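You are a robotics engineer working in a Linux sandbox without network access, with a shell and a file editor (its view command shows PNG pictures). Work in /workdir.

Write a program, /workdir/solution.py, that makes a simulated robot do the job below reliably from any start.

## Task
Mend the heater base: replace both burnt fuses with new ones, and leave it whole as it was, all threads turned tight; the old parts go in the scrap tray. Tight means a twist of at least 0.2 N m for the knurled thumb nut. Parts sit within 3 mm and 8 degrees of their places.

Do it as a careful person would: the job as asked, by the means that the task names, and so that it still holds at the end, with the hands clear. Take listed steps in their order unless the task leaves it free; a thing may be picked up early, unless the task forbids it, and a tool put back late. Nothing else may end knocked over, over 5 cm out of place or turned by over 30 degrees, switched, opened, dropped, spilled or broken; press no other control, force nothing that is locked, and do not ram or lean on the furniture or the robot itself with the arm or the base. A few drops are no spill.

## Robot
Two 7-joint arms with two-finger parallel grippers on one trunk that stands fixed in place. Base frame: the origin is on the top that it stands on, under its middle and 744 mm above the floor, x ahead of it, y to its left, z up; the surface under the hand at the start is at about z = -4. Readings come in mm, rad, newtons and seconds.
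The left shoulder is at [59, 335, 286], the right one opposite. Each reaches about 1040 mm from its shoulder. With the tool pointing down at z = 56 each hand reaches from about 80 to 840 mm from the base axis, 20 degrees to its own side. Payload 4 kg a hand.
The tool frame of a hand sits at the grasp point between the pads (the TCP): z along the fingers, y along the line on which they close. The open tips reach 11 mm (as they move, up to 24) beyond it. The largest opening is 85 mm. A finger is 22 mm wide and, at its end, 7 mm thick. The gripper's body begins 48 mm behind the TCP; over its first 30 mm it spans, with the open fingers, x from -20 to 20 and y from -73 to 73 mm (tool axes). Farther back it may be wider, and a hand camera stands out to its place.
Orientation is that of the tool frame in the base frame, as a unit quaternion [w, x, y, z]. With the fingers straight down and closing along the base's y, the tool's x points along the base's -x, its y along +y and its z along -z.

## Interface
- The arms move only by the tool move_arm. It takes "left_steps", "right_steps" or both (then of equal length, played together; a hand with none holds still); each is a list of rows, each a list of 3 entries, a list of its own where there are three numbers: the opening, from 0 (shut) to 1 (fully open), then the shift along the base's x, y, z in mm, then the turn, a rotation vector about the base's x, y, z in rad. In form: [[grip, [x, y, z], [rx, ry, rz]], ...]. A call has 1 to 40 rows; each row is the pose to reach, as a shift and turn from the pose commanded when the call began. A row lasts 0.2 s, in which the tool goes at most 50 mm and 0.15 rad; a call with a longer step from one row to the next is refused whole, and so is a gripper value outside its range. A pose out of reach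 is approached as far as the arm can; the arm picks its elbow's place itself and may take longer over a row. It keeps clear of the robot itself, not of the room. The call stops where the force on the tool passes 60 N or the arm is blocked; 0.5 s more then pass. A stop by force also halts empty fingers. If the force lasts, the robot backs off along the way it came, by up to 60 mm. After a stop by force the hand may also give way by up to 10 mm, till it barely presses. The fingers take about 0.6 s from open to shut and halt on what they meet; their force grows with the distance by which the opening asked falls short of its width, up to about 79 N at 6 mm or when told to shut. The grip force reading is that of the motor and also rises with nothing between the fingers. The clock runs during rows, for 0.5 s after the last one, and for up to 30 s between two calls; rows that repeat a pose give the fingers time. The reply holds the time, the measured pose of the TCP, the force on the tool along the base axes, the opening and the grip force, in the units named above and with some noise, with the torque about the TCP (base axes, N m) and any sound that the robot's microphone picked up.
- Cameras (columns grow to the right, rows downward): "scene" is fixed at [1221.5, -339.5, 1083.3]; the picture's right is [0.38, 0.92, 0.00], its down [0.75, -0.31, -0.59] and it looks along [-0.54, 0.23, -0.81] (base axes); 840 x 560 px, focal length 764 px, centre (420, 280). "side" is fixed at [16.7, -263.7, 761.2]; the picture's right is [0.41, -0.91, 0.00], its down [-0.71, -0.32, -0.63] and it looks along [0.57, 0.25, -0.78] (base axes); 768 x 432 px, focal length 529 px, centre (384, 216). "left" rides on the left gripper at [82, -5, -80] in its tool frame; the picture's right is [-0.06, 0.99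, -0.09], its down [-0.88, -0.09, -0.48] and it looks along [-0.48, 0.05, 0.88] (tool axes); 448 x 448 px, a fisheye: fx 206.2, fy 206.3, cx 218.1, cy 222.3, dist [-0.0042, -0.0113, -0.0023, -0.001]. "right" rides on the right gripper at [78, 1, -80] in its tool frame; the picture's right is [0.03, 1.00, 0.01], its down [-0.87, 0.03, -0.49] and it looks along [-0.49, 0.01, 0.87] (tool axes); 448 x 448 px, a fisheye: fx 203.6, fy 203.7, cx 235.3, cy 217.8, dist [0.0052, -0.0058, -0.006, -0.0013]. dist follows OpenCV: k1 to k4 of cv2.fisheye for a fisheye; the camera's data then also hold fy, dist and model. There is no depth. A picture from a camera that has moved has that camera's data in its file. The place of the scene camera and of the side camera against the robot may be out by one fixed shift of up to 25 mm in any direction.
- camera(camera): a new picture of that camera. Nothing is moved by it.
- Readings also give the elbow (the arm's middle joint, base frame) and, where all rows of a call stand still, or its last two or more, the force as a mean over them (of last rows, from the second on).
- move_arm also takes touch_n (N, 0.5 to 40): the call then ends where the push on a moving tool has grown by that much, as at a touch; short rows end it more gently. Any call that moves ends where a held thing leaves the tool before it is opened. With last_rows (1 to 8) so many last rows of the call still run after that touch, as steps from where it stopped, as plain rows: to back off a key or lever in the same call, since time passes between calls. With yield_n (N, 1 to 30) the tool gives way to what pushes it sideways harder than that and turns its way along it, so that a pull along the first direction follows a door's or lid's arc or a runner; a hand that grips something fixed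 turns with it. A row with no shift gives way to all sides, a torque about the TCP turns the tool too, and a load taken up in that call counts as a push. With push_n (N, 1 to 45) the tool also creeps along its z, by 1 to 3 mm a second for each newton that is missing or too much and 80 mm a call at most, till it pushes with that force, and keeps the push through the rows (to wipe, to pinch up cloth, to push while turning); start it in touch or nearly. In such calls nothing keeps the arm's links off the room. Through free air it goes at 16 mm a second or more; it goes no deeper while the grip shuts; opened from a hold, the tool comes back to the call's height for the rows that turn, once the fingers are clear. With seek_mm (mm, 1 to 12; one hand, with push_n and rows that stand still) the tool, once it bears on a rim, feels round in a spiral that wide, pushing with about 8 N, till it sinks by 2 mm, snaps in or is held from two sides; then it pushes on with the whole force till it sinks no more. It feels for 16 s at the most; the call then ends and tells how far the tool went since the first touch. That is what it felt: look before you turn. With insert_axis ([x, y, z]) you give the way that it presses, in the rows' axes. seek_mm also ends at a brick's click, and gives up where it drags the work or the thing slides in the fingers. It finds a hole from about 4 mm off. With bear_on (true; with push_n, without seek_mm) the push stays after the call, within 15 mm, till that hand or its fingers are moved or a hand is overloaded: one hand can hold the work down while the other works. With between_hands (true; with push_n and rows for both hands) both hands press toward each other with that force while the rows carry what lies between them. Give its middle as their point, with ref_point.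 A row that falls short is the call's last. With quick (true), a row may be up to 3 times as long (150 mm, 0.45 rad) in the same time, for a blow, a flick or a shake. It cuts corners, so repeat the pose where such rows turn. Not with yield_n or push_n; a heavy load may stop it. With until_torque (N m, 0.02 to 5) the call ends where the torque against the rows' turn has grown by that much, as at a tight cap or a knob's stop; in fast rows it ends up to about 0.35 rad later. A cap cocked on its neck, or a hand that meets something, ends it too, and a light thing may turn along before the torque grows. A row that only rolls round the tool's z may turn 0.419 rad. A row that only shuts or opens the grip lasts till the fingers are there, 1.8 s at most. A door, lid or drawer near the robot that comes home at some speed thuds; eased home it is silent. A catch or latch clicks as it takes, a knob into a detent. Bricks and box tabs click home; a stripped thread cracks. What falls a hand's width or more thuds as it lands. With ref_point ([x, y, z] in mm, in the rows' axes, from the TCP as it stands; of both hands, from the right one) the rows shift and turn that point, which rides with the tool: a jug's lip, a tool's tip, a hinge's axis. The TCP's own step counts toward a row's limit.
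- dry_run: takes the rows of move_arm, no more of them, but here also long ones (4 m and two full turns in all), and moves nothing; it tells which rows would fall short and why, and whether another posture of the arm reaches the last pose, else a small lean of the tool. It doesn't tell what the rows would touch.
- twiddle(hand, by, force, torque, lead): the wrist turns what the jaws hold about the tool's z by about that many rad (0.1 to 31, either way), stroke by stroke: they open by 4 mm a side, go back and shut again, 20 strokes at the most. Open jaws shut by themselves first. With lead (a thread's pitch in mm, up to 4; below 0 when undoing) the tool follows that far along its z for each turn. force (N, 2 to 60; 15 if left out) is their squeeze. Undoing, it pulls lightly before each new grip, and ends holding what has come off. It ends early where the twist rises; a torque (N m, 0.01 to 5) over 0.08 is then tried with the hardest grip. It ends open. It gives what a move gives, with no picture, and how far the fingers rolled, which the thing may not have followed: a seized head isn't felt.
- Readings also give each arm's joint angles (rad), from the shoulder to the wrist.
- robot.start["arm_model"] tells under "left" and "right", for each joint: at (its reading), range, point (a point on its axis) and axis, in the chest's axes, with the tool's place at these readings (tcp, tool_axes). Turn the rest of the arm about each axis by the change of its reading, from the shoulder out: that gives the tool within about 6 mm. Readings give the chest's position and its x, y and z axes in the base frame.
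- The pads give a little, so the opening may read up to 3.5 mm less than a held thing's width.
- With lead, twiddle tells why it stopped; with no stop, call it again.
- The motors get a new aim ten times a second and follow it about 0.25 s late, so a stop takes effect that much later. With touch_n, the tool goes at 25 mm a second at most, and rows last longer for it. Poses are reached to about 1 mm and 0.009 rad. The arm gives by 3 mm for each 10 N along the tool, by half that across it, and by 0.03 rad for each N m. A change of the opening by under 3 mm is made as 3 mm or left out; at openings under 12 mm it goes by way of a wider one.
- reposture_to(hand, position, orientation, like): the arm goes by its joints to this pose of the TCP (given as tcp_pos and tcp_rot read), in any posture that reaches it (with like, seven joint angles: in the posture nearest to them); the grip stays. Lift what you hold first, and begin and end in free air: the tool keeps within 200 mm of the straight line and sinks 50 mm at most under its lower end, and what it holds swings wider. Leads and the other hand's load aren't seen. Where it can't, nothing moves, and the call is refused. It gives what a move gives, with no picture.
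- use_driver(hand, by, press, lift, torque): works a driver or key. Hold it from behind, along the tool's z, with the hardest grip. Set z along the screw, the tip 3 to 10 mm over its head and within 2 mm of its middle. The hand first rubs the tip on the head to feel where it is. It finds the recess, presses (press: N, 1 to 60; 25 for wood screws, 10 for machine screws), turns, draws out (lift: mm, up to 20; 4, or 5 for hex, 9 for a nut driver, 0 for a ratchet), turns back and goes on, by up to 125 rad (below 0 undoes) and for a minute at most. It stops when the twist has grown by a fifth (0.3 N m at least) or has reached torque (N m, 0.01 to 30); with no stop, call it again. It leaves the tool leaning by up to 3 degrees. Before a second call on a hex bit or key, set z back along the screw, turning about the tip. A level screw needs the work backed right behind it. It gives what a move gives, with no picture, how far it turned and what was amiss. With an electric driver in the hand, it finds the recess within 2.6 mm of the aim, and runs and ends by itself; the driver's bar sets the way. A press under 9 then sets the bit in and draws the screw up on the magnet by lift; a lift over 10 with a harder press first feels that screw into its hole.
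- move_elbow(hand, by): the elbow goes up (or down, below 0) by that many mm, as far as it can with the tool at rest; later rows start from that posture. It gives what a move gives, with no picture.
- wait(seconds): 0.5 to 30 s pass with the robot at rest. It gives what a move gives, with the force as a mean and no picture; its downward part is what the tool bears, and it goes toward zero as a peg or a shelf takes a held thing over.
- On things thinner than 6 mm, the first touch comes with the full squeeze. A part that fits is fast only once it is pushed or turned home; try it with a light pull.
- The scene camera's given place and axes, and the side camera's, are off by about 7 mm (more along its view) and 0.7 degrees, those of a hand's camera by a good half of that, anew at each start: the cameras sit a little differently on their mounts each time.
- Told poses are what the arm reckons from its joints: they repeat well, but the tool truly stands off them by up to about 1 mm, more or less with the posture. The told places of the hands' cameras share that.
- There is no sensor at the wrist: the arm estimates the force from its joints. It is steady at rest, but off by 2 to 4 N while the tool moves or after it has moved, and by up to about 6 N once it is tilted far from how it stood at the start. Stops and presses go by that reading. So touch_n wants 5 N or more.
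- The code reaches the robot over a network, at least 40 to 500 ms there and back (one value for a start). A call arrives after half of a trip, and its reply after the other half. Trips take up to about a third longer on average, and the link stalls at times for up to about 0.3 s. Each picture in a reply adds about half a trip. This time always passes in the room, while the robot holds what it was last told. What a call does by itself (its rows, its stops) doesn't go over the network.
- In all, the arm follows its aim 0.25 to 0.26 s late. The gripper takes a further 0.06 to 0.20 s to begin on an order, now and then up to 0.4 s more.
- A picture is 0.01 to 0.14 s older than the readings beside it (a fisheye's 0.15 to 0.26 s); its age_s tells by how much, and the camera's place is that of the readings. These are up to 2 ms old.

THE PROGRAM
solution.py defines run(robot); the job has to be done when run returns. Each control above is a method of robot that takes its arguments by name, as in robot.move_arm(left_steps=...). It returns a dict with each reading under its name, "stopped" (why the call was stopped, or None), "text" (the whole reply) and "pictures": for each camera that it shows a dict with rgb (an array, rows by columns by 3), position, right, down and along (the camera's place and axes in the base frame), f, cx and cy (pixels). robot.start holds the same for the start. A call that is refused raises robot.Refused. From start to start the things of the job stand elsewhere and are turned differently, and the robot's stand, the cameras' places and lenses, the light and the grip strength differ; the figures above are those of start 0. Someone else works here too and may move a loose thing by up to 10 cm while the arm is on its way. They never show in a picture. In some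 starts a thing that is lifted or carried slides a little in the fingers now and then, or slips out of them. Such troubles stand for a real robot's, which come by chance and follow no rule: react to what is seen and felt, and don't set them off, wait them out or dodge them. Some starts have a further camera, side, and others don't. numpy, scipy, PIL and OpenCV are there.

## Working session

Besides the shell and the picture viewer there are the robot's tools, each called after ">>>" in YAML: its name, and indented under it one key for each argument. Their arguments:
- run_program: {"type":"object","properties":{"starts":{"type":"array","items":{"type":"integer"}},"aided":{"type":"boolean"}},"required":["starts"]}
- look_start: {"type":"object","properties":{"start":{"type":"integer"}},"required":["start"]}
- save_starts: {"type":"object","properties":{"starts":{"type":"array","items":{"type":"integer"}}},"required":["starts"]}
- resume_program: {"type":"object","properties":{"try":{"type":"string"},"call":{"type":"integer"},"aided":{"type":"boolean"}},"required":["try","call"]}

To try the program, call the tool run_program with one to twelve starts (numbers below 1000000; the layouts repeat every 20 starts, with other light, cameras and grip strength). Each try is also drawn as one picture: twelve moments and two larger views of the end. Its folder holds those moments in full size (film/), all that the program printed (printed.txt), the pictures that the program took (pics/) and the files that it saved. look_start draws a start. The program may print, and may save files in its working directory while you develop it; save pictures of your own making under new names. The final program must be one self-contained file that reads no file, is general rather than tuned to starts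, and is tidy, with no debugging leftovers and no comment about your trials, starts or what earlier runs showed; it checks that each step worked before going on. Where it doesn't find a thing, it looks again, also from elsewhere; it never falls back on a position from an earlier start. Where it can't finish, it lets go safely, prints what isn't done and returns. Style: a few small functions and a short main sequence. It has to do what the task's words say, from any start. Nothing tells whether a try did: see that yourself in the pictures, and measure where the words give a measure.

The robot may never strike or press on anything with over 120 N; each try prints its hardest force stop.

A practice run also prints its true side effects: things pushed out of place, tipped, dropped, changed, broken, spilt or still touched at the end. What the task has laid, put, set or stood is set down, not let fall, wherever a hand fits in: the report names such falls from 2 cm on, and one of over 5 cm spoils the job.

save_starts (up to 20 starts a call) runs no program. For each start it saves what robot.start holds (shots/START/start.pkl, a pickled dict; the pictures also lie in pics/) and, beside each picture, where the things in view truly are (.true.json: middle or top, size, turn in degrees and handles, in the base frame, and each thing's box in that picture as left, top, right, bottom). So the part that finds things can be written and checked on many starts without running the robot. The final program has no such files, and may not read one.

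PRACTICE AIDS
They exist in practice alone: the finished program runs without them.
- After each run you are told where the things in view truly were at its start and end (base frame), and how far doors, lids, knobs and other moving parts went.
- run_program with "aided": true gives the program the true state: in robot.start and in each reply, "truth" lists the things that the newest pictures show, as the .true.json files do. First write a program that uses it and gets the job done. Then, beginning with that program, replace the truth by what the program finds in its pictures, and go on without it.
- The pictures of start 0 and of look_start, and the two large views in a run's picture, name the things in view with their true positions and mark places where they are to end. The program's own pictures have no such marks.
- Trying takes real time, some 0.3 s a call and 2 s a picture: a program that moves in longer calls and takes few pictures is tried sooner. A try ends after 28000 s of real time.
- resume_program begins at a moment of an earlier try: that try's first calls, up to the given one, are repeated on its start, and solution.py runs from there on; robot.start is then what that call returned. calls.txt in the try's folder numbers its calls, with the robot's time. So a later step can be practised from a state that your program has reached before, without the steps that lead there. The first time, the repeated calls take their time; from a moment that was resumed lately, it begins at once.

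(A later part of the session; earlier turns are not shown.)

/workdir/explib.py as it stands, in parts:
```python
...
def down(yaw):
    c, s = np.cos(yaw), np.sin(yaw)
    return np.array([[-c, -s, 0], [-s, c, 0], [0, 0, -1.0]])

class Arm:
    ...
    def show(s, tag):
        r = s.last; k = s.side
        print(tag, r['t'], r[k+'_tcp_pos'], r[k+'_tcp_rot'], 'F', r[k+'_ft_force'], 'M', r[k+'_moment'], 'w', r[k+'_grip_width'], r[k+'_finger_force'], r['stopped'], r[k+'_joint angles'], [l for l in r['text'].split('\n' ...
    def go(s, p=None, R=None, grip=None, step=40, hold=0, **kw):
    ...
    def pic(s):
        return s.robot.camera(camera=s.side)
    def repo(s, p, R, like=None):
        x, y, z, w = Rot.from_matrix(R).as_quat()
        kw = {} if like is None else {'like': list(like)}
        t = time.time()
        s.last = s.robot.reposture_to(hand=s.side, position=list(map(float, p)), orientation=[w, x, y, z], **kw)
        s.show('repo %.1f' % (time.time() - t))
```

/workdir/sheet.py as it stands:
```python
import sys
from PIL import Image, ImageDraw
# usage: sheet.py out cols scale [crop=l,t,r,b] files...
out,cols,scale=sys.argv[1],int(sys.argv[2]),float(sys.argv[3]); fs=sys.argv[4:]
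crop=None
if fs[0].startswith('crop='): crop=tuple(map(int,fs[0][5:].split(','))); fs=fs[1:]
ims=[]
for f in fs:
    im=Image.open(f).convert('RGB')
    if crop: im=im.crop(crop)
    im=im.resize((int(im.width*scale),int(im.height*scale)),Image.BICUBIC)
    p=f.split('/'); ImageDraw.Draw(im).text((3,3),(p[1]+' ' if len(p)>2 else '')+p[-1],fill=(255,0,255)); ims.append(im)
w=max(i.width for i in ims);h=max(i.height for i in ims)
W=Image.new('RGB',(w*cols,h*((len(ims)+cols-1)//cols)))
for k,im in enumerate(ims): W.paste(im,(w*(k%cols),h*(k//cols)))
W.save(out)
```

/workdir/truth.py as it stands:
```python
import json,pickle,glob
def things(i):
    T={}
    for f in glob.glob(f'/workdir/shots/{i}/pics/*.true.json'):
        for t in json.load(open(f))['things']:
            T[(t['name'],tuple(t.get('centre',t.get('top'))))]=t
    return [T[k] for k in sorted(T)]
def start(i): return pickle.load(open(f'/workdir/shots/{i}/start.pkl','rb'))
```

View /workdir/tmp/a.png

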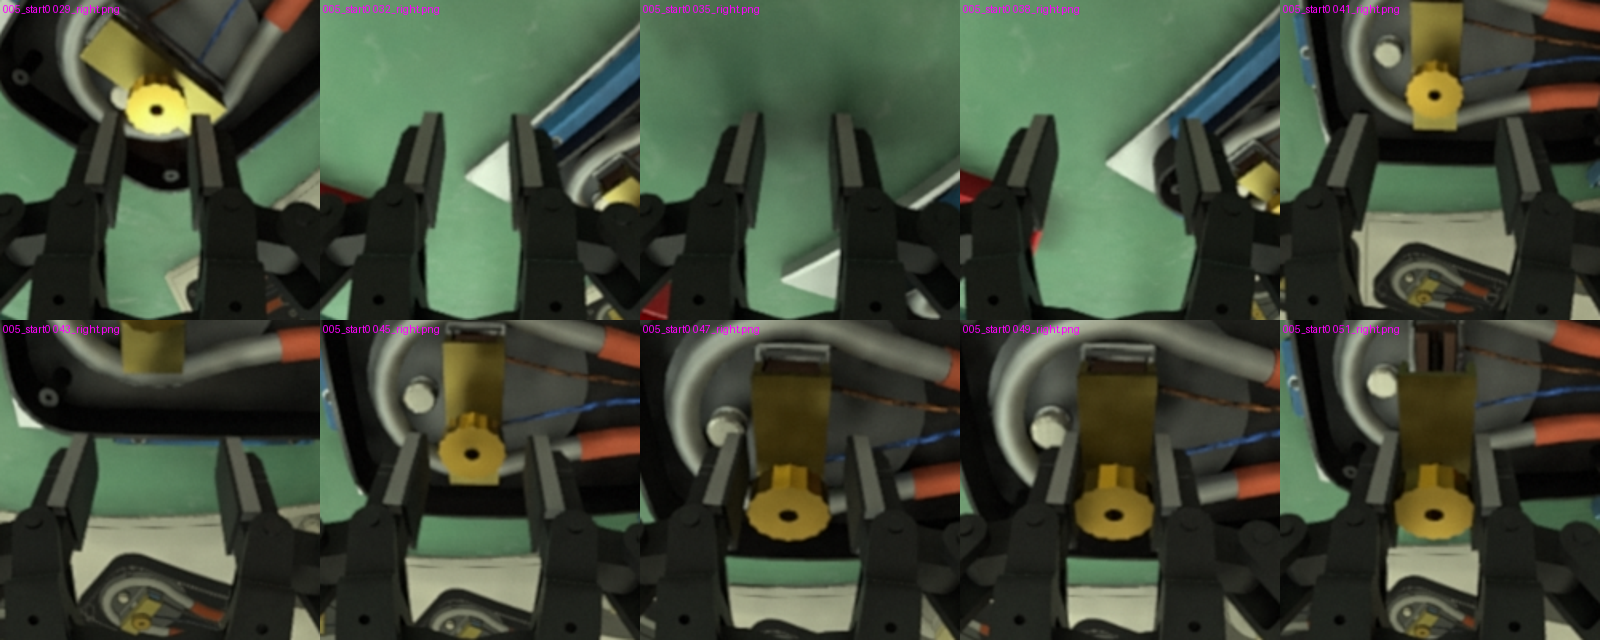

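View /workdir/tmp/b.png

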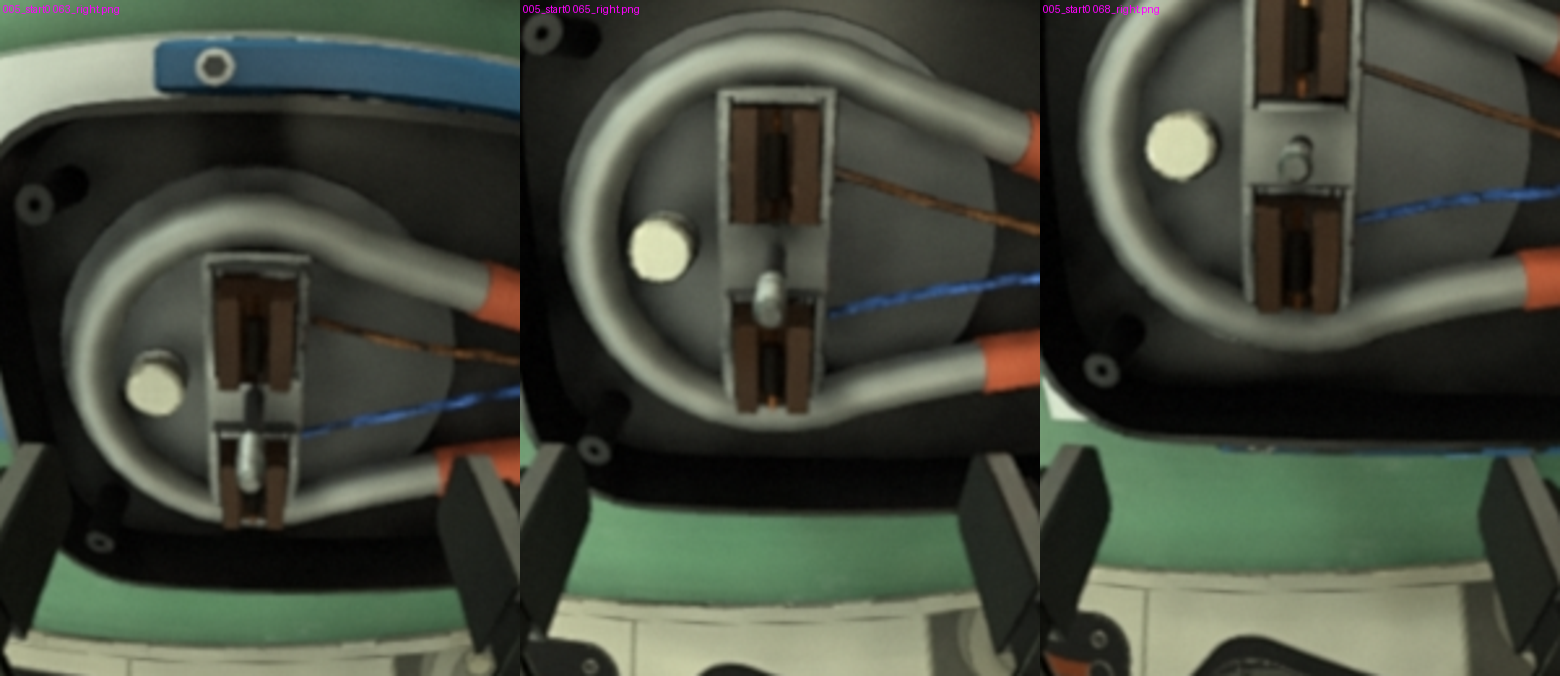

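```bash
cd /workdir
tail -3 runs/005_start0/calls.txt
sed -i "s/if not l.startswith(('left_','right_','chest','t:'))/if not l.startswith(('left_','right_','chest','t:','stopped')) and 'joints allow' not in l/; s/r\['stopped'\], r\[k+'_joint angles'\],/(r['stopped'] or '')[:150],/" explib.py
cat > e3.py <<'EOF'
def tr(a, n):
    print('   ', [(t['centre'], t['yaw'], t['tilt'], t['foot_top_z']) for t in a.pic()['truth'] if n in t['name']])
def rel(a, d, hold=0, **kw):
    a.last = a.robot.move_arm(right_steps=[[a.grip, list(d), [0,0,0]]]*(1+hold), **kw); a.show('rel %s' % (np.round(d,2),))
def fine(a, p, n=4):
    for i in range(n):
        e = np.array(p) - a.p
        if np.abs(e).max() < 0.25: break
        rel(a, e)
def run(robot):
    a = Arm(robot, 'right'); a.last = robot.wait(seconds=0.5)
    l = Arm(robot, 'left'); l.last = a.last
    l.go([400, 300, 380]); l.go([300, 550, 380])
    R = down(np.pi/2)
    a.go([566, -7.3, 90], R, grip=30)
    for d in ([0,0,0],[0,0,0],[.3,0,0],[.3,0,0],[.3,0,0],[-.3,0,0],[-.3,0,0],[0,.3,0],[0,.3,0],[0,-.3,0],[0,-.3,0]): rel(a, d)
    fine(a, [566, -7.3, 90])
    a.go([566, -7.3, 45], R, step=3, touch_n=6)
    a.go([566, -7.3, 58.5], R); fine(a, [566, -7.3, 58.5])
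    a.go(grip=14, hold=1); tr(a, 'burnt')
    a.go([566, -7.3, 72], R, step=2); tr(a, 'burnt')
    for dx, dy in ((0,0),(0,1),(0,2),(0,3),(0,-1),(0,-2),(0,-3),(1,0),(2,0),(-1,0),(-2,0)):
        print('offset', dx, dy)
        a.go([566+dx, -7.3+dy, 69], R); fine(a, [566+dx, -7.3+dy, 69], 2)
        a.last = robot.move_arm(right_steps=[[a.grip, [0,0,-1.5*i], [0,0,0]] for i in range(1,11)], touch_n=6); a.show('  DOWN')
        a.go(a.p*[1,1,0]+[0,0,69])
    tr(a, 'burnt')
EOF
cat explib.py e3.py > solution.py
```

```text
58 251.3 s camera
59 251.6 s camera
60 251.9 s camera
```

>>> resume_program:
  try: "005_start0"
  call: 57
  aided: true

```text
start 0: the program ran to its end; ended at 348 s after 81 calls; force stops 0; side effects: cm burnt1 is still touched; picture: runs/006_start0/film.png
truly, at the start (base frame, mm): clamp bar middle [567.0, 16.0, 41.0], turned 0.0 degrees; new fuse middle [234.0, -56.0, 4.0], turned 105.0 degrees; new fuse middle [418.0, 138.0, 4.0], turned 160.0 degrees; knurled thumb nut middle [567.0, 16.0, 55.0], turned -109.0 degrees; scrap tray top [807.0, -125.0, -1.0], turned 21.0 degrees; leaflet middle [557.0, 295.0, 135.0], turned 4.0 degrees; coffee maker heater base middle [533.0, 16.0, 34.0], turned 0.0 degrees
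truly, at the end (base frame, mm): clamp bar middle [499.0, -139.0, 1.0], turned 0.0 degrees; new fuse middle [234.0, -56.0, 4.0], turned 105.0 degrees; new fuse middle [418.0, 138.0, 4.0], turned 160.0 degrees; knurled thumb nut middle [499.0, -139.0, 14.0], turned 18.0 degrees; burnt fuse middle [563.0, -8.0, 45.0], turned 0.0 degrees; burnt fuse middle [566.0, 39.0, 35.0], turned 0.0 degrees; scrap tray top [807.0, -125.0, -1.0], turned 21.0 degrees; coffee maker heater base middle [533.0, 16.0, 34.0], turned 0.0 degrees; leaflet middle [557.0, 295.0, 135.0], turned 4.0 degrees; scrap tray middle [807.0, -125.0, 10.0], turned 21.0 degrees
-0.707, 0.001] F [0.3, -0.1, -2.0] M [0.01, 0.15, 0.19] w 17.3 29.8  ['the left upper arm leant on something, up to 8 N', 'stops so far: 2']
offset -1 0
go 1.1s 336.4 [564.7, -6.6, 68.4] [0.0, 0.707, -0.707, 0.001] F [1.7, -1.3, -1.5] M [0.22, 0.31, 0.02] w 17.3 29.7  ['the left upper arm leant on something, up to 7 N', 'stops so far: 2']
rel [ 0.3 -0.7  0.6] 337.3 [564.5, -7.6, 69.7] [-0.001, 0.707, -0.707, 0.001] F [1.1, 0.2, -2.0] M [-0.02, 0.17, -0.01] w 17.3 30.3  ['the left upper arm leant on something, up to 7 N', 'stops so far: 2']
rel [ 0.5  0.3 -0.7] 338.2 [565.6, -8.1, 68.4] [0.0, 0.707, -0.707, 0.001] F [1.0, 0.1, -1.5] M [0.02, 0.22, 0.0] w 17.3 29.6  ['the left upper arm leant on something, up to 6 N', 'stops so far: 2']
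  DOWN 340.9 [566.5, -7.4, 58.9] [0.0, 0.707, -0.707, 0.001] F [0.6, -0.1, 0.4] M [0.03, -0.22, 0.15] w 17.3 29.8 stopped in row 10 (right hand): the force on the tool changed by as much as was asked; the commanded pose now lies on the row's line, as far along as  ['the left upper arm leant on something, up to 7 N', 'stops so far: 2']
go 1.3s 341.9 [565.1, -7.2, 68.8] [0.0, 0.707, -0.707, 0.001] F [-0.2, 0.2, -1.7] M [-0.07, -0.06, 0.06] w 17.3 29.8  ['the left upper arm leant on something, up to 7 N', 'stops so far: 2']
offset -2 0
go 1.1s 342.9 [564.5, -6.8, 69.0] [-0.001, 0.707, -0.707, 0.001] F [0.2, 1.4, -1.5] M [-0.12, -0.1, 0.02] w 17.3 29.6  ['the left upper arm leant on something, up to 6 N', 'stops so far: 2']
rel [-0.5 -0.5  0. ] 343.8 [564.1, -7.7, 68.8] [-0.001, 0.707, -0.707, 0.001] F [1.1, 0.0, -1.0] M [0.12, 0.09, 0.03] w 17.3 29.2  ['the left upper arm leant on something, up to 7 N', 'stops so far: 2']
rel [-0.1  0.4  0.2] 344.6 [564.0, -7.8, 68.7] [0.0, 0.707, -0.707, 0.001] F [1.1, 0.0, -1.0] M [0.09, 0.08, 0.01] w 17.3 29.2  ['the left upper arm leant on something, up to 6 N', 'stops so far: 2']
  DOWN 346.7 [563.8, -7.0, 64.5] [0.0, 0.707, -0.707, 0.001] F [0.6, -0.2, 0.6] M [0.07, 0.01, -0.04] w 17.3 29.6 stopped in row 6 (right hand): the force on the tool changed by as much as was asked; the commanded pose now lies on the row's line, as far along as t ['the left upper arm leant on something, up to 6 N', 'stops so far: 2']
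go 1.4s 347.6 [563.4, -7.6, 69.0] [-0.001, 0.707, -0.707, 0.001] F [0.5, -0.3, -2.3] M [0.04, 0.07, 0.0] w 17.3 29.7  ['the left upper arm leant on something, up to 7 N', 'stops so far: 2']
    [([563.0, -8.0, 45.0], 0.0, 0, [36.0, 54.0]), ([566.0, 39.0, 35.0], 0.0, 0, [26.0, 44.0])]
```

```bash
cd /workdir; sed -e "s/ M \[[^]]*\]//; s/stopped in row \([0-9]*\).*as far along as t*/TOUCH\1/; s/\['the left upper arm leant on something, up to/LEAN/; s/'stops so far.*//" runs/006_start0/printed.txt > tmp/p.txt; head -28 tmp/p.txt | cut -c1-250; grep -E "offset|DOWN" tmp/p.txt | cut -c1-130; python3 sheet.py tmp/a.png 1 1 runs/006_start0/film/11*.png
```

```text
go 1.4s 254.3 [484.4, 203.9, 293.3] [0.0, 0.005, 1.0, -0.001] F [-1.4, 0.1, -0.1] w 85.3 0.1 stopped in row 3 (left hand): the arm was blocked (upper arm on something outside); the commanded pose is now the measured one LEAN 27 N', 
go 0.8s 255.5 [468.4, 229.3, 299.1] [0.0, 0.01, 1.0, 0.0] F [-1.0, -0.7, -0.2] w 85.3 0.2 stopped in row 3 (left hand): the arm was blocked (upper arm on something outside); the commanded pose is now the measured one LEAN 42 N', 
go 1.0s 256.8 [565.6, -6.0, 90.8] [-0.001, 0.708, -0.706, 0.001] F [-0.5, 1.1, -0.9] w 29.9 0.0  LEAN 19 N', 
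rel [0 0 0] 257.7 [565.9, -6.1, 90.6] [0.0, 0.708, -0.706, 0.002] F [-0.1, 0.3, -1.3] w 29.9 0.1  LEAN 13 N', 
rel [0 0 0] 258.6 [565.9, -6.0, 90.6] [0.0, 0.708, -0.706, 0.002] F [0.0, 0.4, -1.4] w 29.9 0.0  LEAN 14 N', 
rel [0.3 0.  0. ] 259.5 [566.0, -6.1, 90.6] [0.0, 0.708, -0.706, 0.002] F [0.0, 0.4, -1.3] w 29.9 0.1  LEAN 14 N', 
rel [0.3 0.  0. ] 260.5 [566.9, -6.7, 90.5] [0.0, 0.708, -0.706, 0.002] F [-0.5, 1.0, -1.2] w 29.9 0.1  LEAN 14 N', 
rel [0.3 0.  0. ] 261.4 [566.9, -6.6, 90.4] [0.0, 0.708, -0.706, 0.002] F [-0.4, 1.0, -1.1] w 29.9 0.0  LEAN 13 N', 
rel [-0.3  0.   0. ] 262.3 [566.9, -6.6, 90.5] [0.0, 0.708, -0.706, 0.002] F [-0.5, 1.0, -1.2] w 29.9 0.1  LEAN 13 N', 
rel [-0.3  0.   0. ] 263.2 [566.9, -6.7, 90.5] [0.0, 0.708, -0.706, 0.002] F [-0.4, 1.0, -1.2] w 29.9 0.0  LEAN 13 N', 
rel [0.  0.3 0. ] 264.1 [565.7, -6.2, 90.3] [0.0, 0.708, -0.706, 0.002] F [-0.1, 1.3, -1.6] w 29.9 0.0  LEAN 13 N', 
rel [0.  0.3 0. ] 265.0 [565.8, -6.3, 90.4] [0.0, 0.708, -0.706, 0.002] F [-0.1, 1.3, -1.6] w 29.9 0.0  LEAN 13 N', 
rel [ 0.  -0.3  0. ] 265.9 [565.8, -6.3, 90.4] [0.0, 0.708, -0.706, 0.002] F [-0.1, 1.3, -1.7] w 29.9 0.0  LEAN 13 N', 
rel [ 0.  -0.3  0. ] 266.8 [565.8, -6.3, 90.4] [0.0, 0.708, -0.706, 0.002] F [0.0, 1.3, -1.6] w 29.9 0.0  LEAN 13 N', 
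rel [ 0.2 -1.  -0.4] 267.7 [566.5, -7.6, 90.3] [0.001, 0.708, -0.706, 0.002] F [-0.8, 1.5, -1.2] w 29.9 0.1  LEAN 13 N', 
rel [-0.5  0.3 -0.3] 268.6 [565.4, -7.0, 89.0] [0.0, 0.708, -0.706, 0.002] F [0.3, 0.5, -1.0] w 29.9 0.1  LEAN 13 N', 
rel [ 0.6 -0.3  1. ] 269.6 [566.6, -7.8, 90.7] [0.0, 0.708, -0.706, 0.002] F [-1.6, -0.2, -1.0] w 29.9 0.1  LEAN 13 N', 
rel [-0.6  0.5 -0.7] 270.5 [565.8, -7.1, 89.4] [0.0, 0.708, -0.706, 0.002] F [-0.4, 0.1, -1.2] w 29.9 0.1  LEAN 13 N', 
go 2.8s 274.2 [566.2, -6.6, 45.1] [-0.001, -0.706, 0.708, 0.001] F [0.5, 0.0, 0.4] w 29.9 0.1  LEAN 13 N', 
go 0.7s 275.1 [565.7, -7.4, 59.4] [0.0, -0.706, 0.708, 0.001] F [-0.1, 0.1, -1.0] w 29.9 0.1  LEAN 14 N', 
rel [ 0.3  0.1 -0.9] 276.0 [566.7, -7.9, 57.7] [-0.001, -0.706, 0.708, 0.001] F [-0.6, 0.8, -0.6] w 29.9 0.0  LEAN 13 N', 
rel [-0.7  0.6  0.8] 276.9 [565.8, -7.2, 59.4] [0.0, -0.706, 0.708, 0.001] F [-0.4, -0.7, -1.2] w 29.9 0.1  LEAN 13 N', 
rel [ 0.2 -0.1 -0.9] 277.8 [565.6, -7.2, 57.5] [-0.001, -0.706, 0.708, 0.001] F [-0.4, 0.4, -1.3] w 29.9 0.0  LEAN 13 N', 
rel [ 0.4 -0.1  1. ] 278.7 [566.0, -7.4, 58.9] [0.0, -0.706, 0.708, 0.001] F [-1.1, 0.0, -0.9] w 29.9 0.0  LEAN 13 N', 
go 1.5s 280.0 [566.5, -7.3, 58.8] [0.002, -0.707, 0.707, 0.002] F [0.6, -0.1, -0.8] w 17.3 30.0  LEAN 14 N', 
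    [([566.0, -7.0, 35.0], 0.0, 0, [26.0, 44.0]), ([566.0, 39.0, 35.0], 0.0, 0, [26.0, 44.0])]
go 2.8s 282.4 [566.1, -7.7, 71.9] [0.002, 0.707, -0.707, -0.001] F [-0.2, 0.9, -4.8] w 17.3 30.5  LEAN 14 N', 
    [([565.0, -8.0, 48.0], 0.0, 1, [39.0, 57.0]), ([566.0, 39.0, 35.0], 0.0, 0, [26.0, 44.0])]
offset 0 0
  DOWN 288.4 [566.9, -7.3, 59.0] [0.0, 0.707, -0.707, 0.004] F [-0.7, 0.5, 0.2] w 17.3 29.8 TOUCH10 LEAN 13 N', 
offset 0 1
  DOWN 293.9 [566.4, -6.6, 58.7] [0.002, -0.707, 0.707, 0.003] F [-1.3, 0.6, 1.4] w 17.3 30.1 TOUCH10 LEAN 6 N', 
offset 0 2
  DOWN 298.4 [566.8, -6.2, 59.0] [0.001, 0.707, -0.707, 0.001] F [0.0, -1.5, 0.4] w 17.3 29.4 TOUCH9 LEAN 7 N', 
offset 0 3
  DOWN 304.2 [566.8, -4.5, 64.1] [0.001, 0.707, -0.707, 0.0] F [-1.2, -0.2, 0.5] w 17.3 29.4 TOUCH7 LEAN 7 N', 
offset 0 -1
  DOWN 310.7 [566.7, -7.2, 58.7] [-0.003, 0.707, -0.707, -0.001] F [0.7, 0.0, 0.6] w 17.3 29.7 TOUCH10 LEAN 7 N', 
offset 0 -2
  DOWN 317.2 [566.5, -7.7, 58.8] [0.0, -0.707, 0.707, 0.0] F [1.6, 2.8, -0.7] w 17.3 29.2 TOUCH10 LEAN 7 N', 
offset 0 -3
  DOWN 321.9 [565.9, -9.9, 64.1] [0.002, 0.707, -0.707, 0.001] F [-0.9, 0.0, 1.0] w 17.3 30.0 TOUCH5 LEAN 6 N', 
offset 1 0
  DOWN 328.2 [568.0, -6.9, 58.8] [-0.002, 0.707, -0.707, -0.001] F [-0.7, 0.1, 0.8] w 17.3 29.9 TOUCH9 LEAN 6 N', 
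offset 2 0
  DOWN 334.6 [568.1, -7.4, 58.8] [-0.002, 0.707, -0.707, -0.001] F [-0.9, -0.5, -0.7] w 17.3 29.8 TOUCH10 LEAN 7 N', 
offset -1 0
  DOWN 340.9 [566.5, -7.4, 58.9] [0.0, 0.707, -0.707, 0.001] F [0.6, -0.1, 0.4] w 17.3 29.8 TOUCH10 LEAN 7 N', 
offset -2 0
  DOWN 346.7 [563.8, -7.0, 64.5] [0.0, 0.707, -0.707, 0.001] F [0.6, -0.2, 0.6] w 17.3 29.6 TOUCH6 LEAN 6 N', 
```

View /workdir/tmp/a.png

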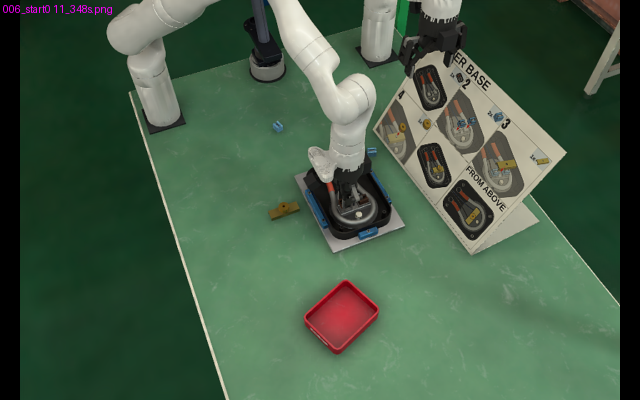

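```bash
cd /workdir && cat > e4.py <<'EOF'
def run(robot):
    a = Arm(robot, 'right')
    # camera toward the left / up
    R = Rot.from_rotvec([1.3,0,0]).as_matrix() @ down(np.pi/2)
    a.repo([500,-200,450], R); a.pic()
    R = Rot.from_rotvec([0,0,0.7]).as_matrix() @ R
    a.repo([500,-200,450], R); a.pic()
    a.repo([750,-200,550], R); a.pic()
    R = Rot.from_rotvec([0,0,-1.7]).as_matrix() @ R
    a.repo([700,-200,450], R); a.pic()
EOF
cat explib.py e4.py > solution.py
```

```text
(no output)
```

>>> run_program:
  starts: [0]
  aided: true

```text
start 0: the program crashed; ended at 16 s after 5 calls; force stops 0; side effects: none; picture: runs/007_start0/film.png
truly, at the start (base frame, mm): clamp bar middle [567.0, 16.0, 41.0], turned 0.0 degrees; new fuse middle [234.0, -56.0, 4.0], turned 105.0 degrees; new fuse middle [418.0, 138.0, 4.0], turned 160.0 degrees; knurled thumb nut middle [567.0, 16.0, 55.0], turned -109.0 degrees; scrap tray top [807.0, -125.0, -1.0], turned 21.0 degrees; leaflet middle [557.0, 295.0, 135.0], turned 4.0 degrees; coffee maker heater base middle [533.0, 16.0, 34.0], turned 0.0 degrees
truly, at the end (base frame, mm): clamp bar middle [567.0, 16.0, 41.0], turned 0.0 degrees; new fuse middle [234.0, -56.0, 4.0], turned 105.0 degrees; new fuse middle [418.0, 138.0, 4.0], turned 160.0 degrees; knurled thumb nut middle [567.0, 16.0, 55.0], turned -109.0 degrees; scrap tray top [807.0, -125.0, -1.0], turned 21.0 degrees; leaflet middle [557.0, 295.0, 135.0], turned 4.0 degrees; coffee maker heater base middle [533.0, 16.0, 34.0], turned 0.0 degrees
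repo 6.8 11.6 [499.5, -200.3, 449.6] [-0.428, 0.565, -0.562, -0.427] F [-2.0, 1.2, -2.6] M [0.36, -0.22, 0.14] w 85.3 0.0  []
repo 1.9 14.9 [499.8, -200.1, 449.7] [-0.256, 0.722, -0.336, -0.548] F [-0.7, -0.5, -2.1] M [0.35, 0.04, 0.31] w 85.3 0.1  []
Traceback (most recent call last):
  File "solution.py", line 45, in run
    a.repo([750,-200,550], R); a.pic()
    ~~~~~~^^^^^^^^^^^^^^^^^^^
  File "solution.py", line 35, in repo
    s.last = s.robot.reposture_to(hand=s.side, position=list(map(float, p)), orientation=[w, x, y, z], **kw)
             ~~~~~~~~~~~~~~~~~~~~^^^^^^^^^^^^^^^^^^^^^^^^^^^^^^^^^^^^^^^^^^^^^^^^^^^^^^^^^^^^^^^^^^^^^^^^^^^
Refused: it found no way there; nothing moved
```

```bash
cd /workdir && python3 sheet.py tmp/a.png 2 1.6 $(ls runs/007_start0/pics/*right.png | tail -2);  python3 sheet.py tmp/b.png 4 0.5 $(for i in 1 2 3 4 5 6 7 8 9 10 11 12 13 14 15 16 17 18 19; do echo shots/$i/pics/000_side.png; done) shots/12/pics/000_scene.png
```

```text
(no output)
```

View /workdir/tmp/a.png

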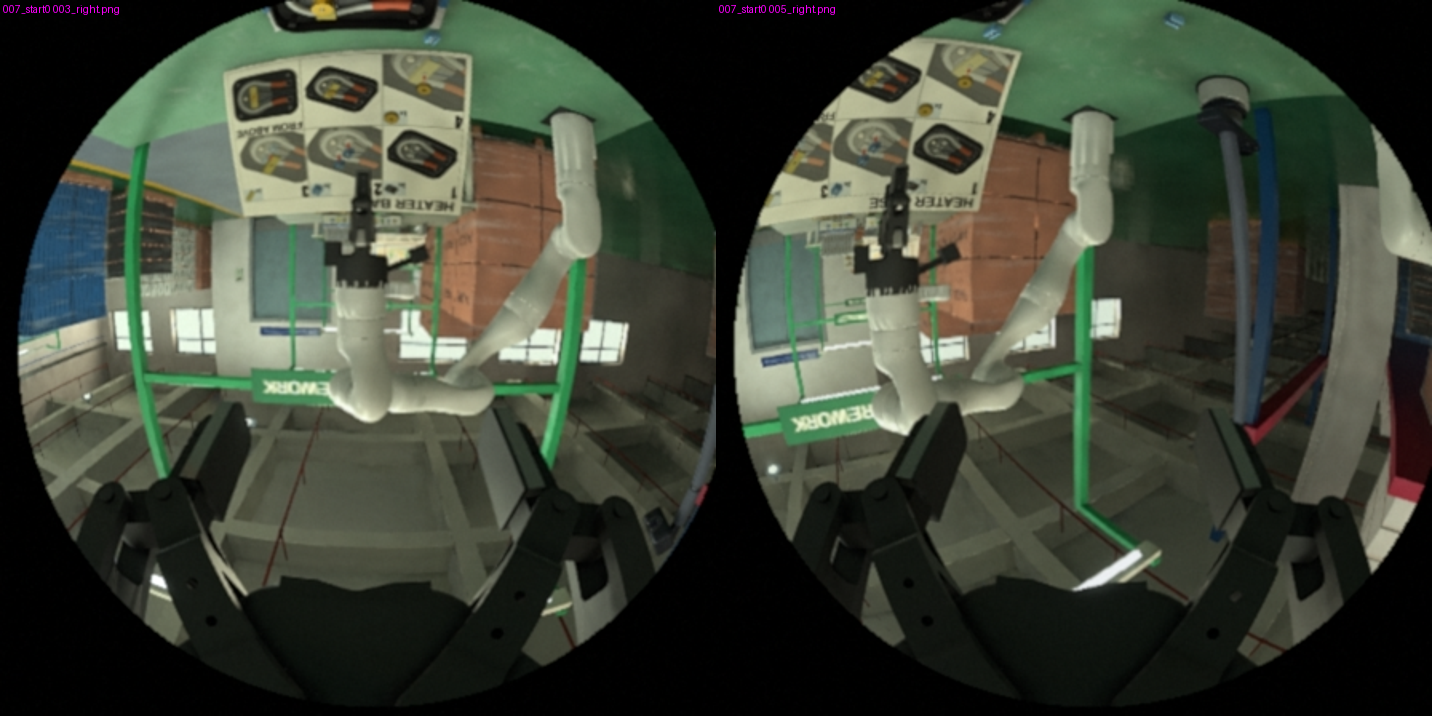

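View /workdir/tmp/b.png

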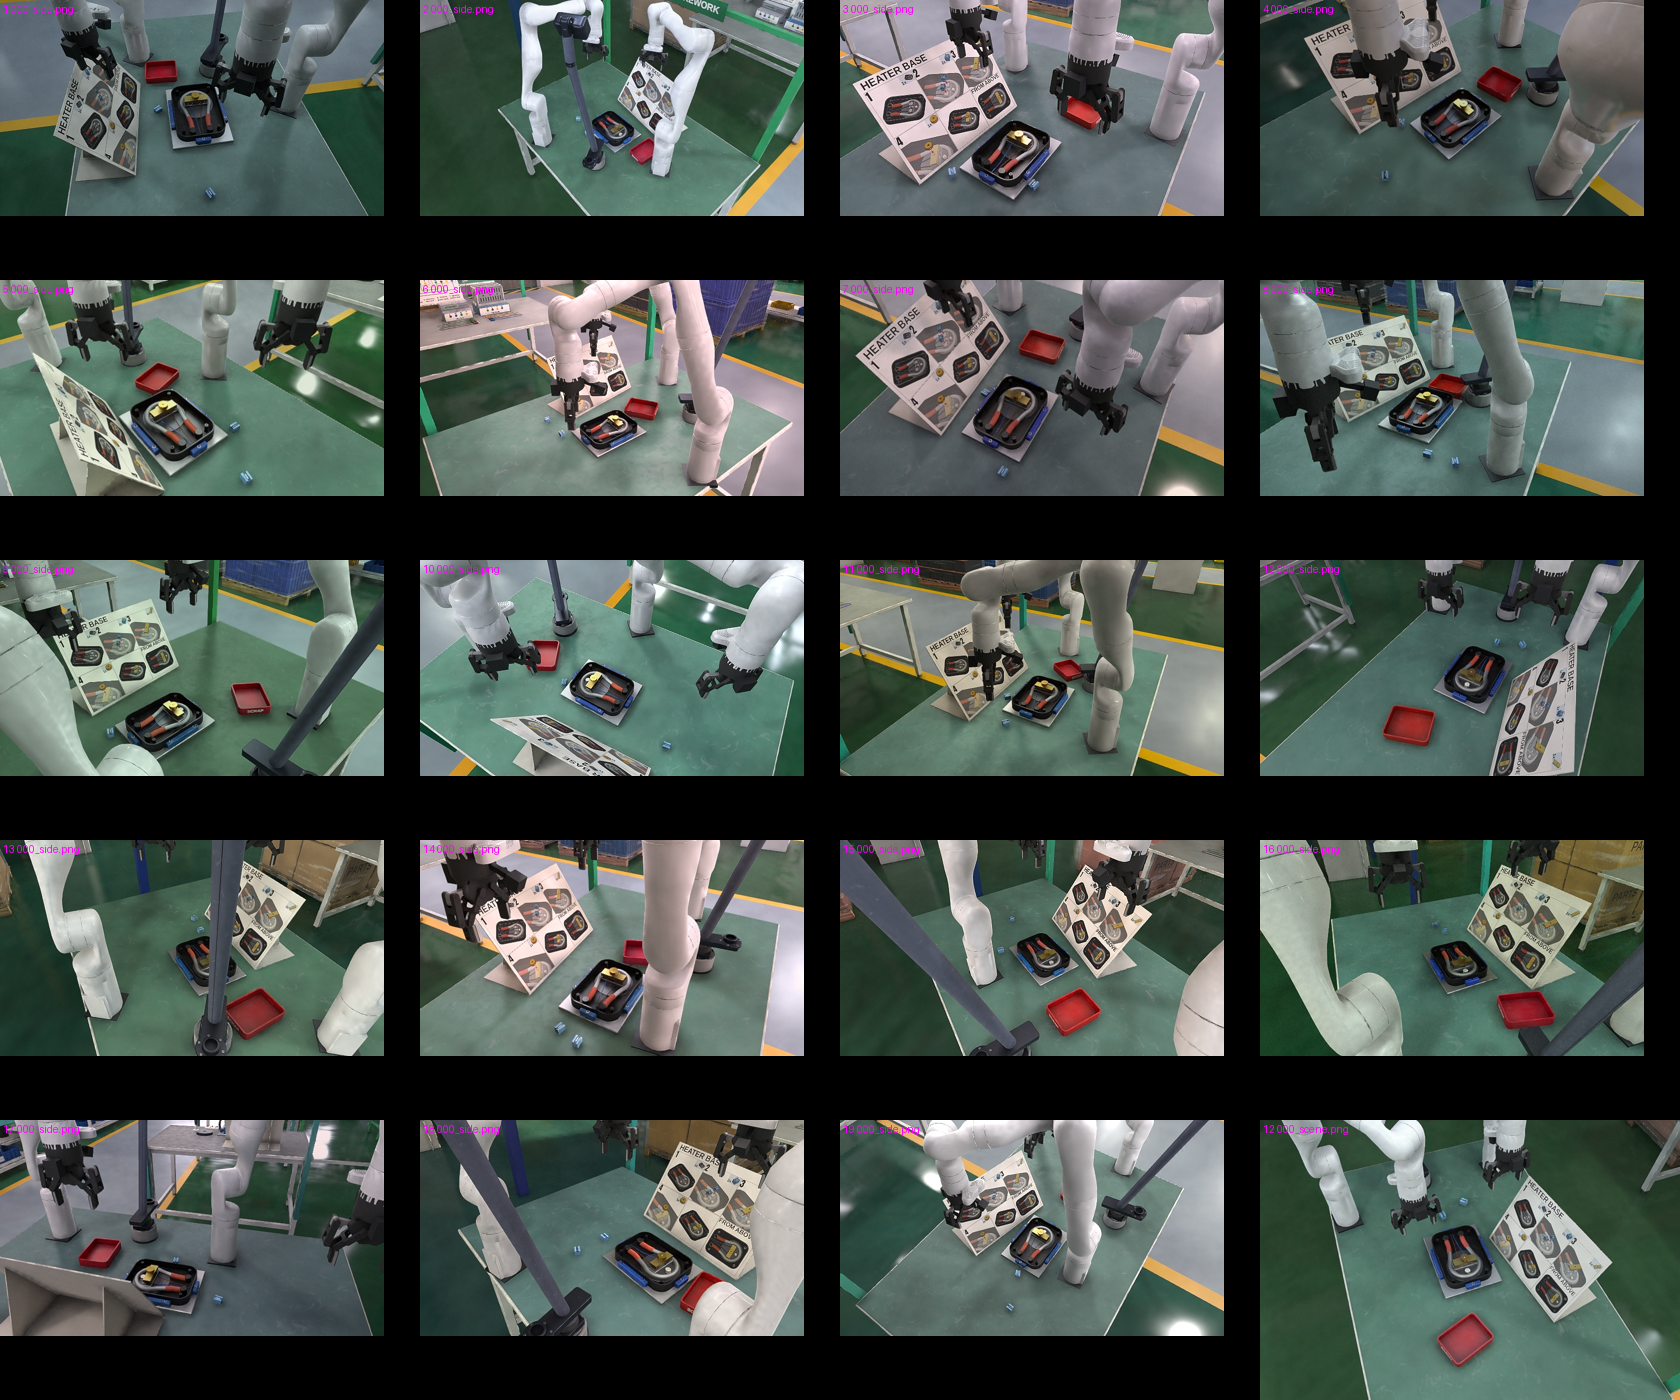

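```bash
cd /workdir
cat > vis0.py <<'EOF'
import numpy as np, cv2, json
from PIL import Image
from scipy.spatial.transform import Rotation as Rot
def load(f):
    d=json.load(open(f[:-4]+'.json')); d['rgb']=np.array(Image.open(f).convert('RGB')); return d
def project(p,P):
    A=np.array([p['right'],p['down'],p['along']]); c=(np.asarray(P,float)-p['position'])@A.T
    if p.get('model')=='fisheye':
        r=np.hypot(c[...,0],c[...,1])+1e-9; t=np.arctan2(r,c[...,2]); k=p['dist']
        g=t*(1+k[0]*t**2+k[1]*t**4+k[2]*t**6+k[3]*t**8)/r
    else: g=1/c[...,2]
    return np.stack([p['cx']+p['f']*g*c[...,0],p['cy']+p.get('fy',p['f'])*g*c[...,1]],-1)
def rz(a): c,s=np.cos(a),np.sin(a); return np.array([[c,-s,0],[s,c,0],[0,0,1]])
def ortho(p,c,yaw,hx,hy,res):
    x,y=np.meshgrid(np.arange(-hx,hx+1e-6,res),np.arange(hy,-hy-1e-6,-res))
    P=np.stack([x,y,0*x],-1)@rz(yaw).T+c
    uv=project(p,P).astype(np.float32)
    return cv2.remap(p['rgb'],uv[...,0],uv[...,1],cv2.INTER_CUBIC)
EOF
python3 - <<'EOF'
from vis0 import *
from truth import *
rows=[]
for i in range(20):
    T=things(i); g=lambda n:[t for t in T if n in t['name'] and 'centre' in t]
    b=g('base')[0]; s=(b['size'][0]+b['size'][1])/380; bar=g('bar')[0]; nut=g('nut')[0]; f=g('new')[0]; L=g('leaf')[0]
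    z0=f['foot_top_z'][0]
    bu=g('burnt'); 
    rows.append([s,(b['foot_top_z'][0]-z0),(bar['foot_top_z'][0]-z0),(bar['foot_top_z'][1]-z0),(nut['foot_top_z'][1]-nut['foot_top_z'][0]),nut['foot_top_z'][0]-bar['foot_top_z'][1],np.hypot(*(np.array(bar['centre'])-b['centre'])[:2]),*bar['size'],*nut['size'],*f['size'],(bu[0]['foot_top_z'][0]-z0) if bu else np.nan,L['size'][1]/L['size'][0],L['size'][2]/L['size'][0]])
R=np.array(rows)
for k,n in enumerate('basebot barbot bartop nuth nutgap studx barw barl barh nutd nutd2 nuth fw fl fh burntbot Ld Lh'.split()):
    y=R[:,k+1];m=np.isfinite(y);s=R[m,0];y=y[m]
    print(n,'ratio %.2f sd %.2f'%((y/s).mean(),(y/s).std()),'lin',np.polyfit(s,y,1).round(2),y.min().round(3),y.max().round(3))
ims=[]
for i,c in ((4,'scene'),(3,'side'),(7,'right'),(5,'side')):
    p=start(i)['pictures'][c]; L=[t for t in things(i) if 'leaf' in t['name']][0]; w,d,h=L['size']; z0=L['foot_top_z'][0]
    P=np.array([[-w/2,-d/2,0],[w/2,-d/2,0],[w/2,d/2,h],[-w/2,d/2,h]])
    P=np.concatenate([np.linspace(P[k],P[(k+1)%4],20) for k in range(4)])@rz(np.radians(L['yaw'])).T+[*L['centre'][:2],z0]
    im=p['rgb'].copy()
    for u in project(p,P): cv2.circle(im,tuple(np.round(u).astype(int)),2,(255,0,255),-1)
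    ims.append(cv2.resize(im,(int(im.shape[1]*330/im.shape[0]),330)))
Image.fromarray(np.hstack(ims)).save('tmp/a.png')
p=load('runs/004_start0/pics/009_right.png');s=.963
a=ortho(p,[566.5,16,-4+40*s],0,150*s,100*s,s/3)
p=load('runs/005_start0/pics/068_right.png')
b=ortho(p,[566.5,16,-4+37*s],0,75*s,50*s,s/6)
Image.fromarray(np.hstack([(255*(x/255)**.6).astype(np.uint8) for x in(a,b)])).save('tmp/b.png')
EOF
```

```text
basebot ratio 11.96 sd 0.52 lin [8.74 3.2 ] 11.0 13.0
barbot ratio 40.96 sd 0.47 lin [37.51  3.43] 39.0 44.0
bartop ratio 52.86 sd 0.40 lin [53.05 -0.19] 50.0 57.0
nuth ratio 15.03 sd 0.39 lin [13.02  1.99] 14.0 16.0
nutgap ratio 0.66 sd 0.81 lin [-3.07  3.7 ] 0.0 2.0
studx ratio 35.02 sd 0.41 lin [38.7  -3.66] 32.388 38.184
barw ratio 24.97 sd 0.28 lin [27.19 -2.21] 23.0 27.0
barl ratio 75.92 sd 0.34 lin [74.57  1.34] 71.0 81.0
barh ratio 12.06 sd 0.34 lin [12.51 -0.45] 11.0 13.0
nutd ratio 26.98 sd 0.26 lin [27.19 -0.21] 25.0 29.0
nutd2 ratio 25.68 sd 0.33 lin [24.9   0.77] 24.0 28.0
nuth ratio 14.92 sd 0.32 lin [15.26 -0.33] 14.0 16.0
fw ratio 17.99 sd 0.31 lin [17.96  0.03] 17.0 19.0
fl ratio 24.01 sd 0.29 lin [26.82 -2.79] 22.0 26.0
fh ratio 17.99 sd 0.31 lin [17.96  0.03] 17.0 19.0
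burntbot ratio 31.94 sd 0.37 lin [34.1  -2.16] 30.0 35.0
Ld ratio 0.46 sd 0.02 lin [0.01 0.45] 0.457 0.46
Lh ratio 0.64 sd 0.03 lin [0.01 0.63] 0.631 0.633
```

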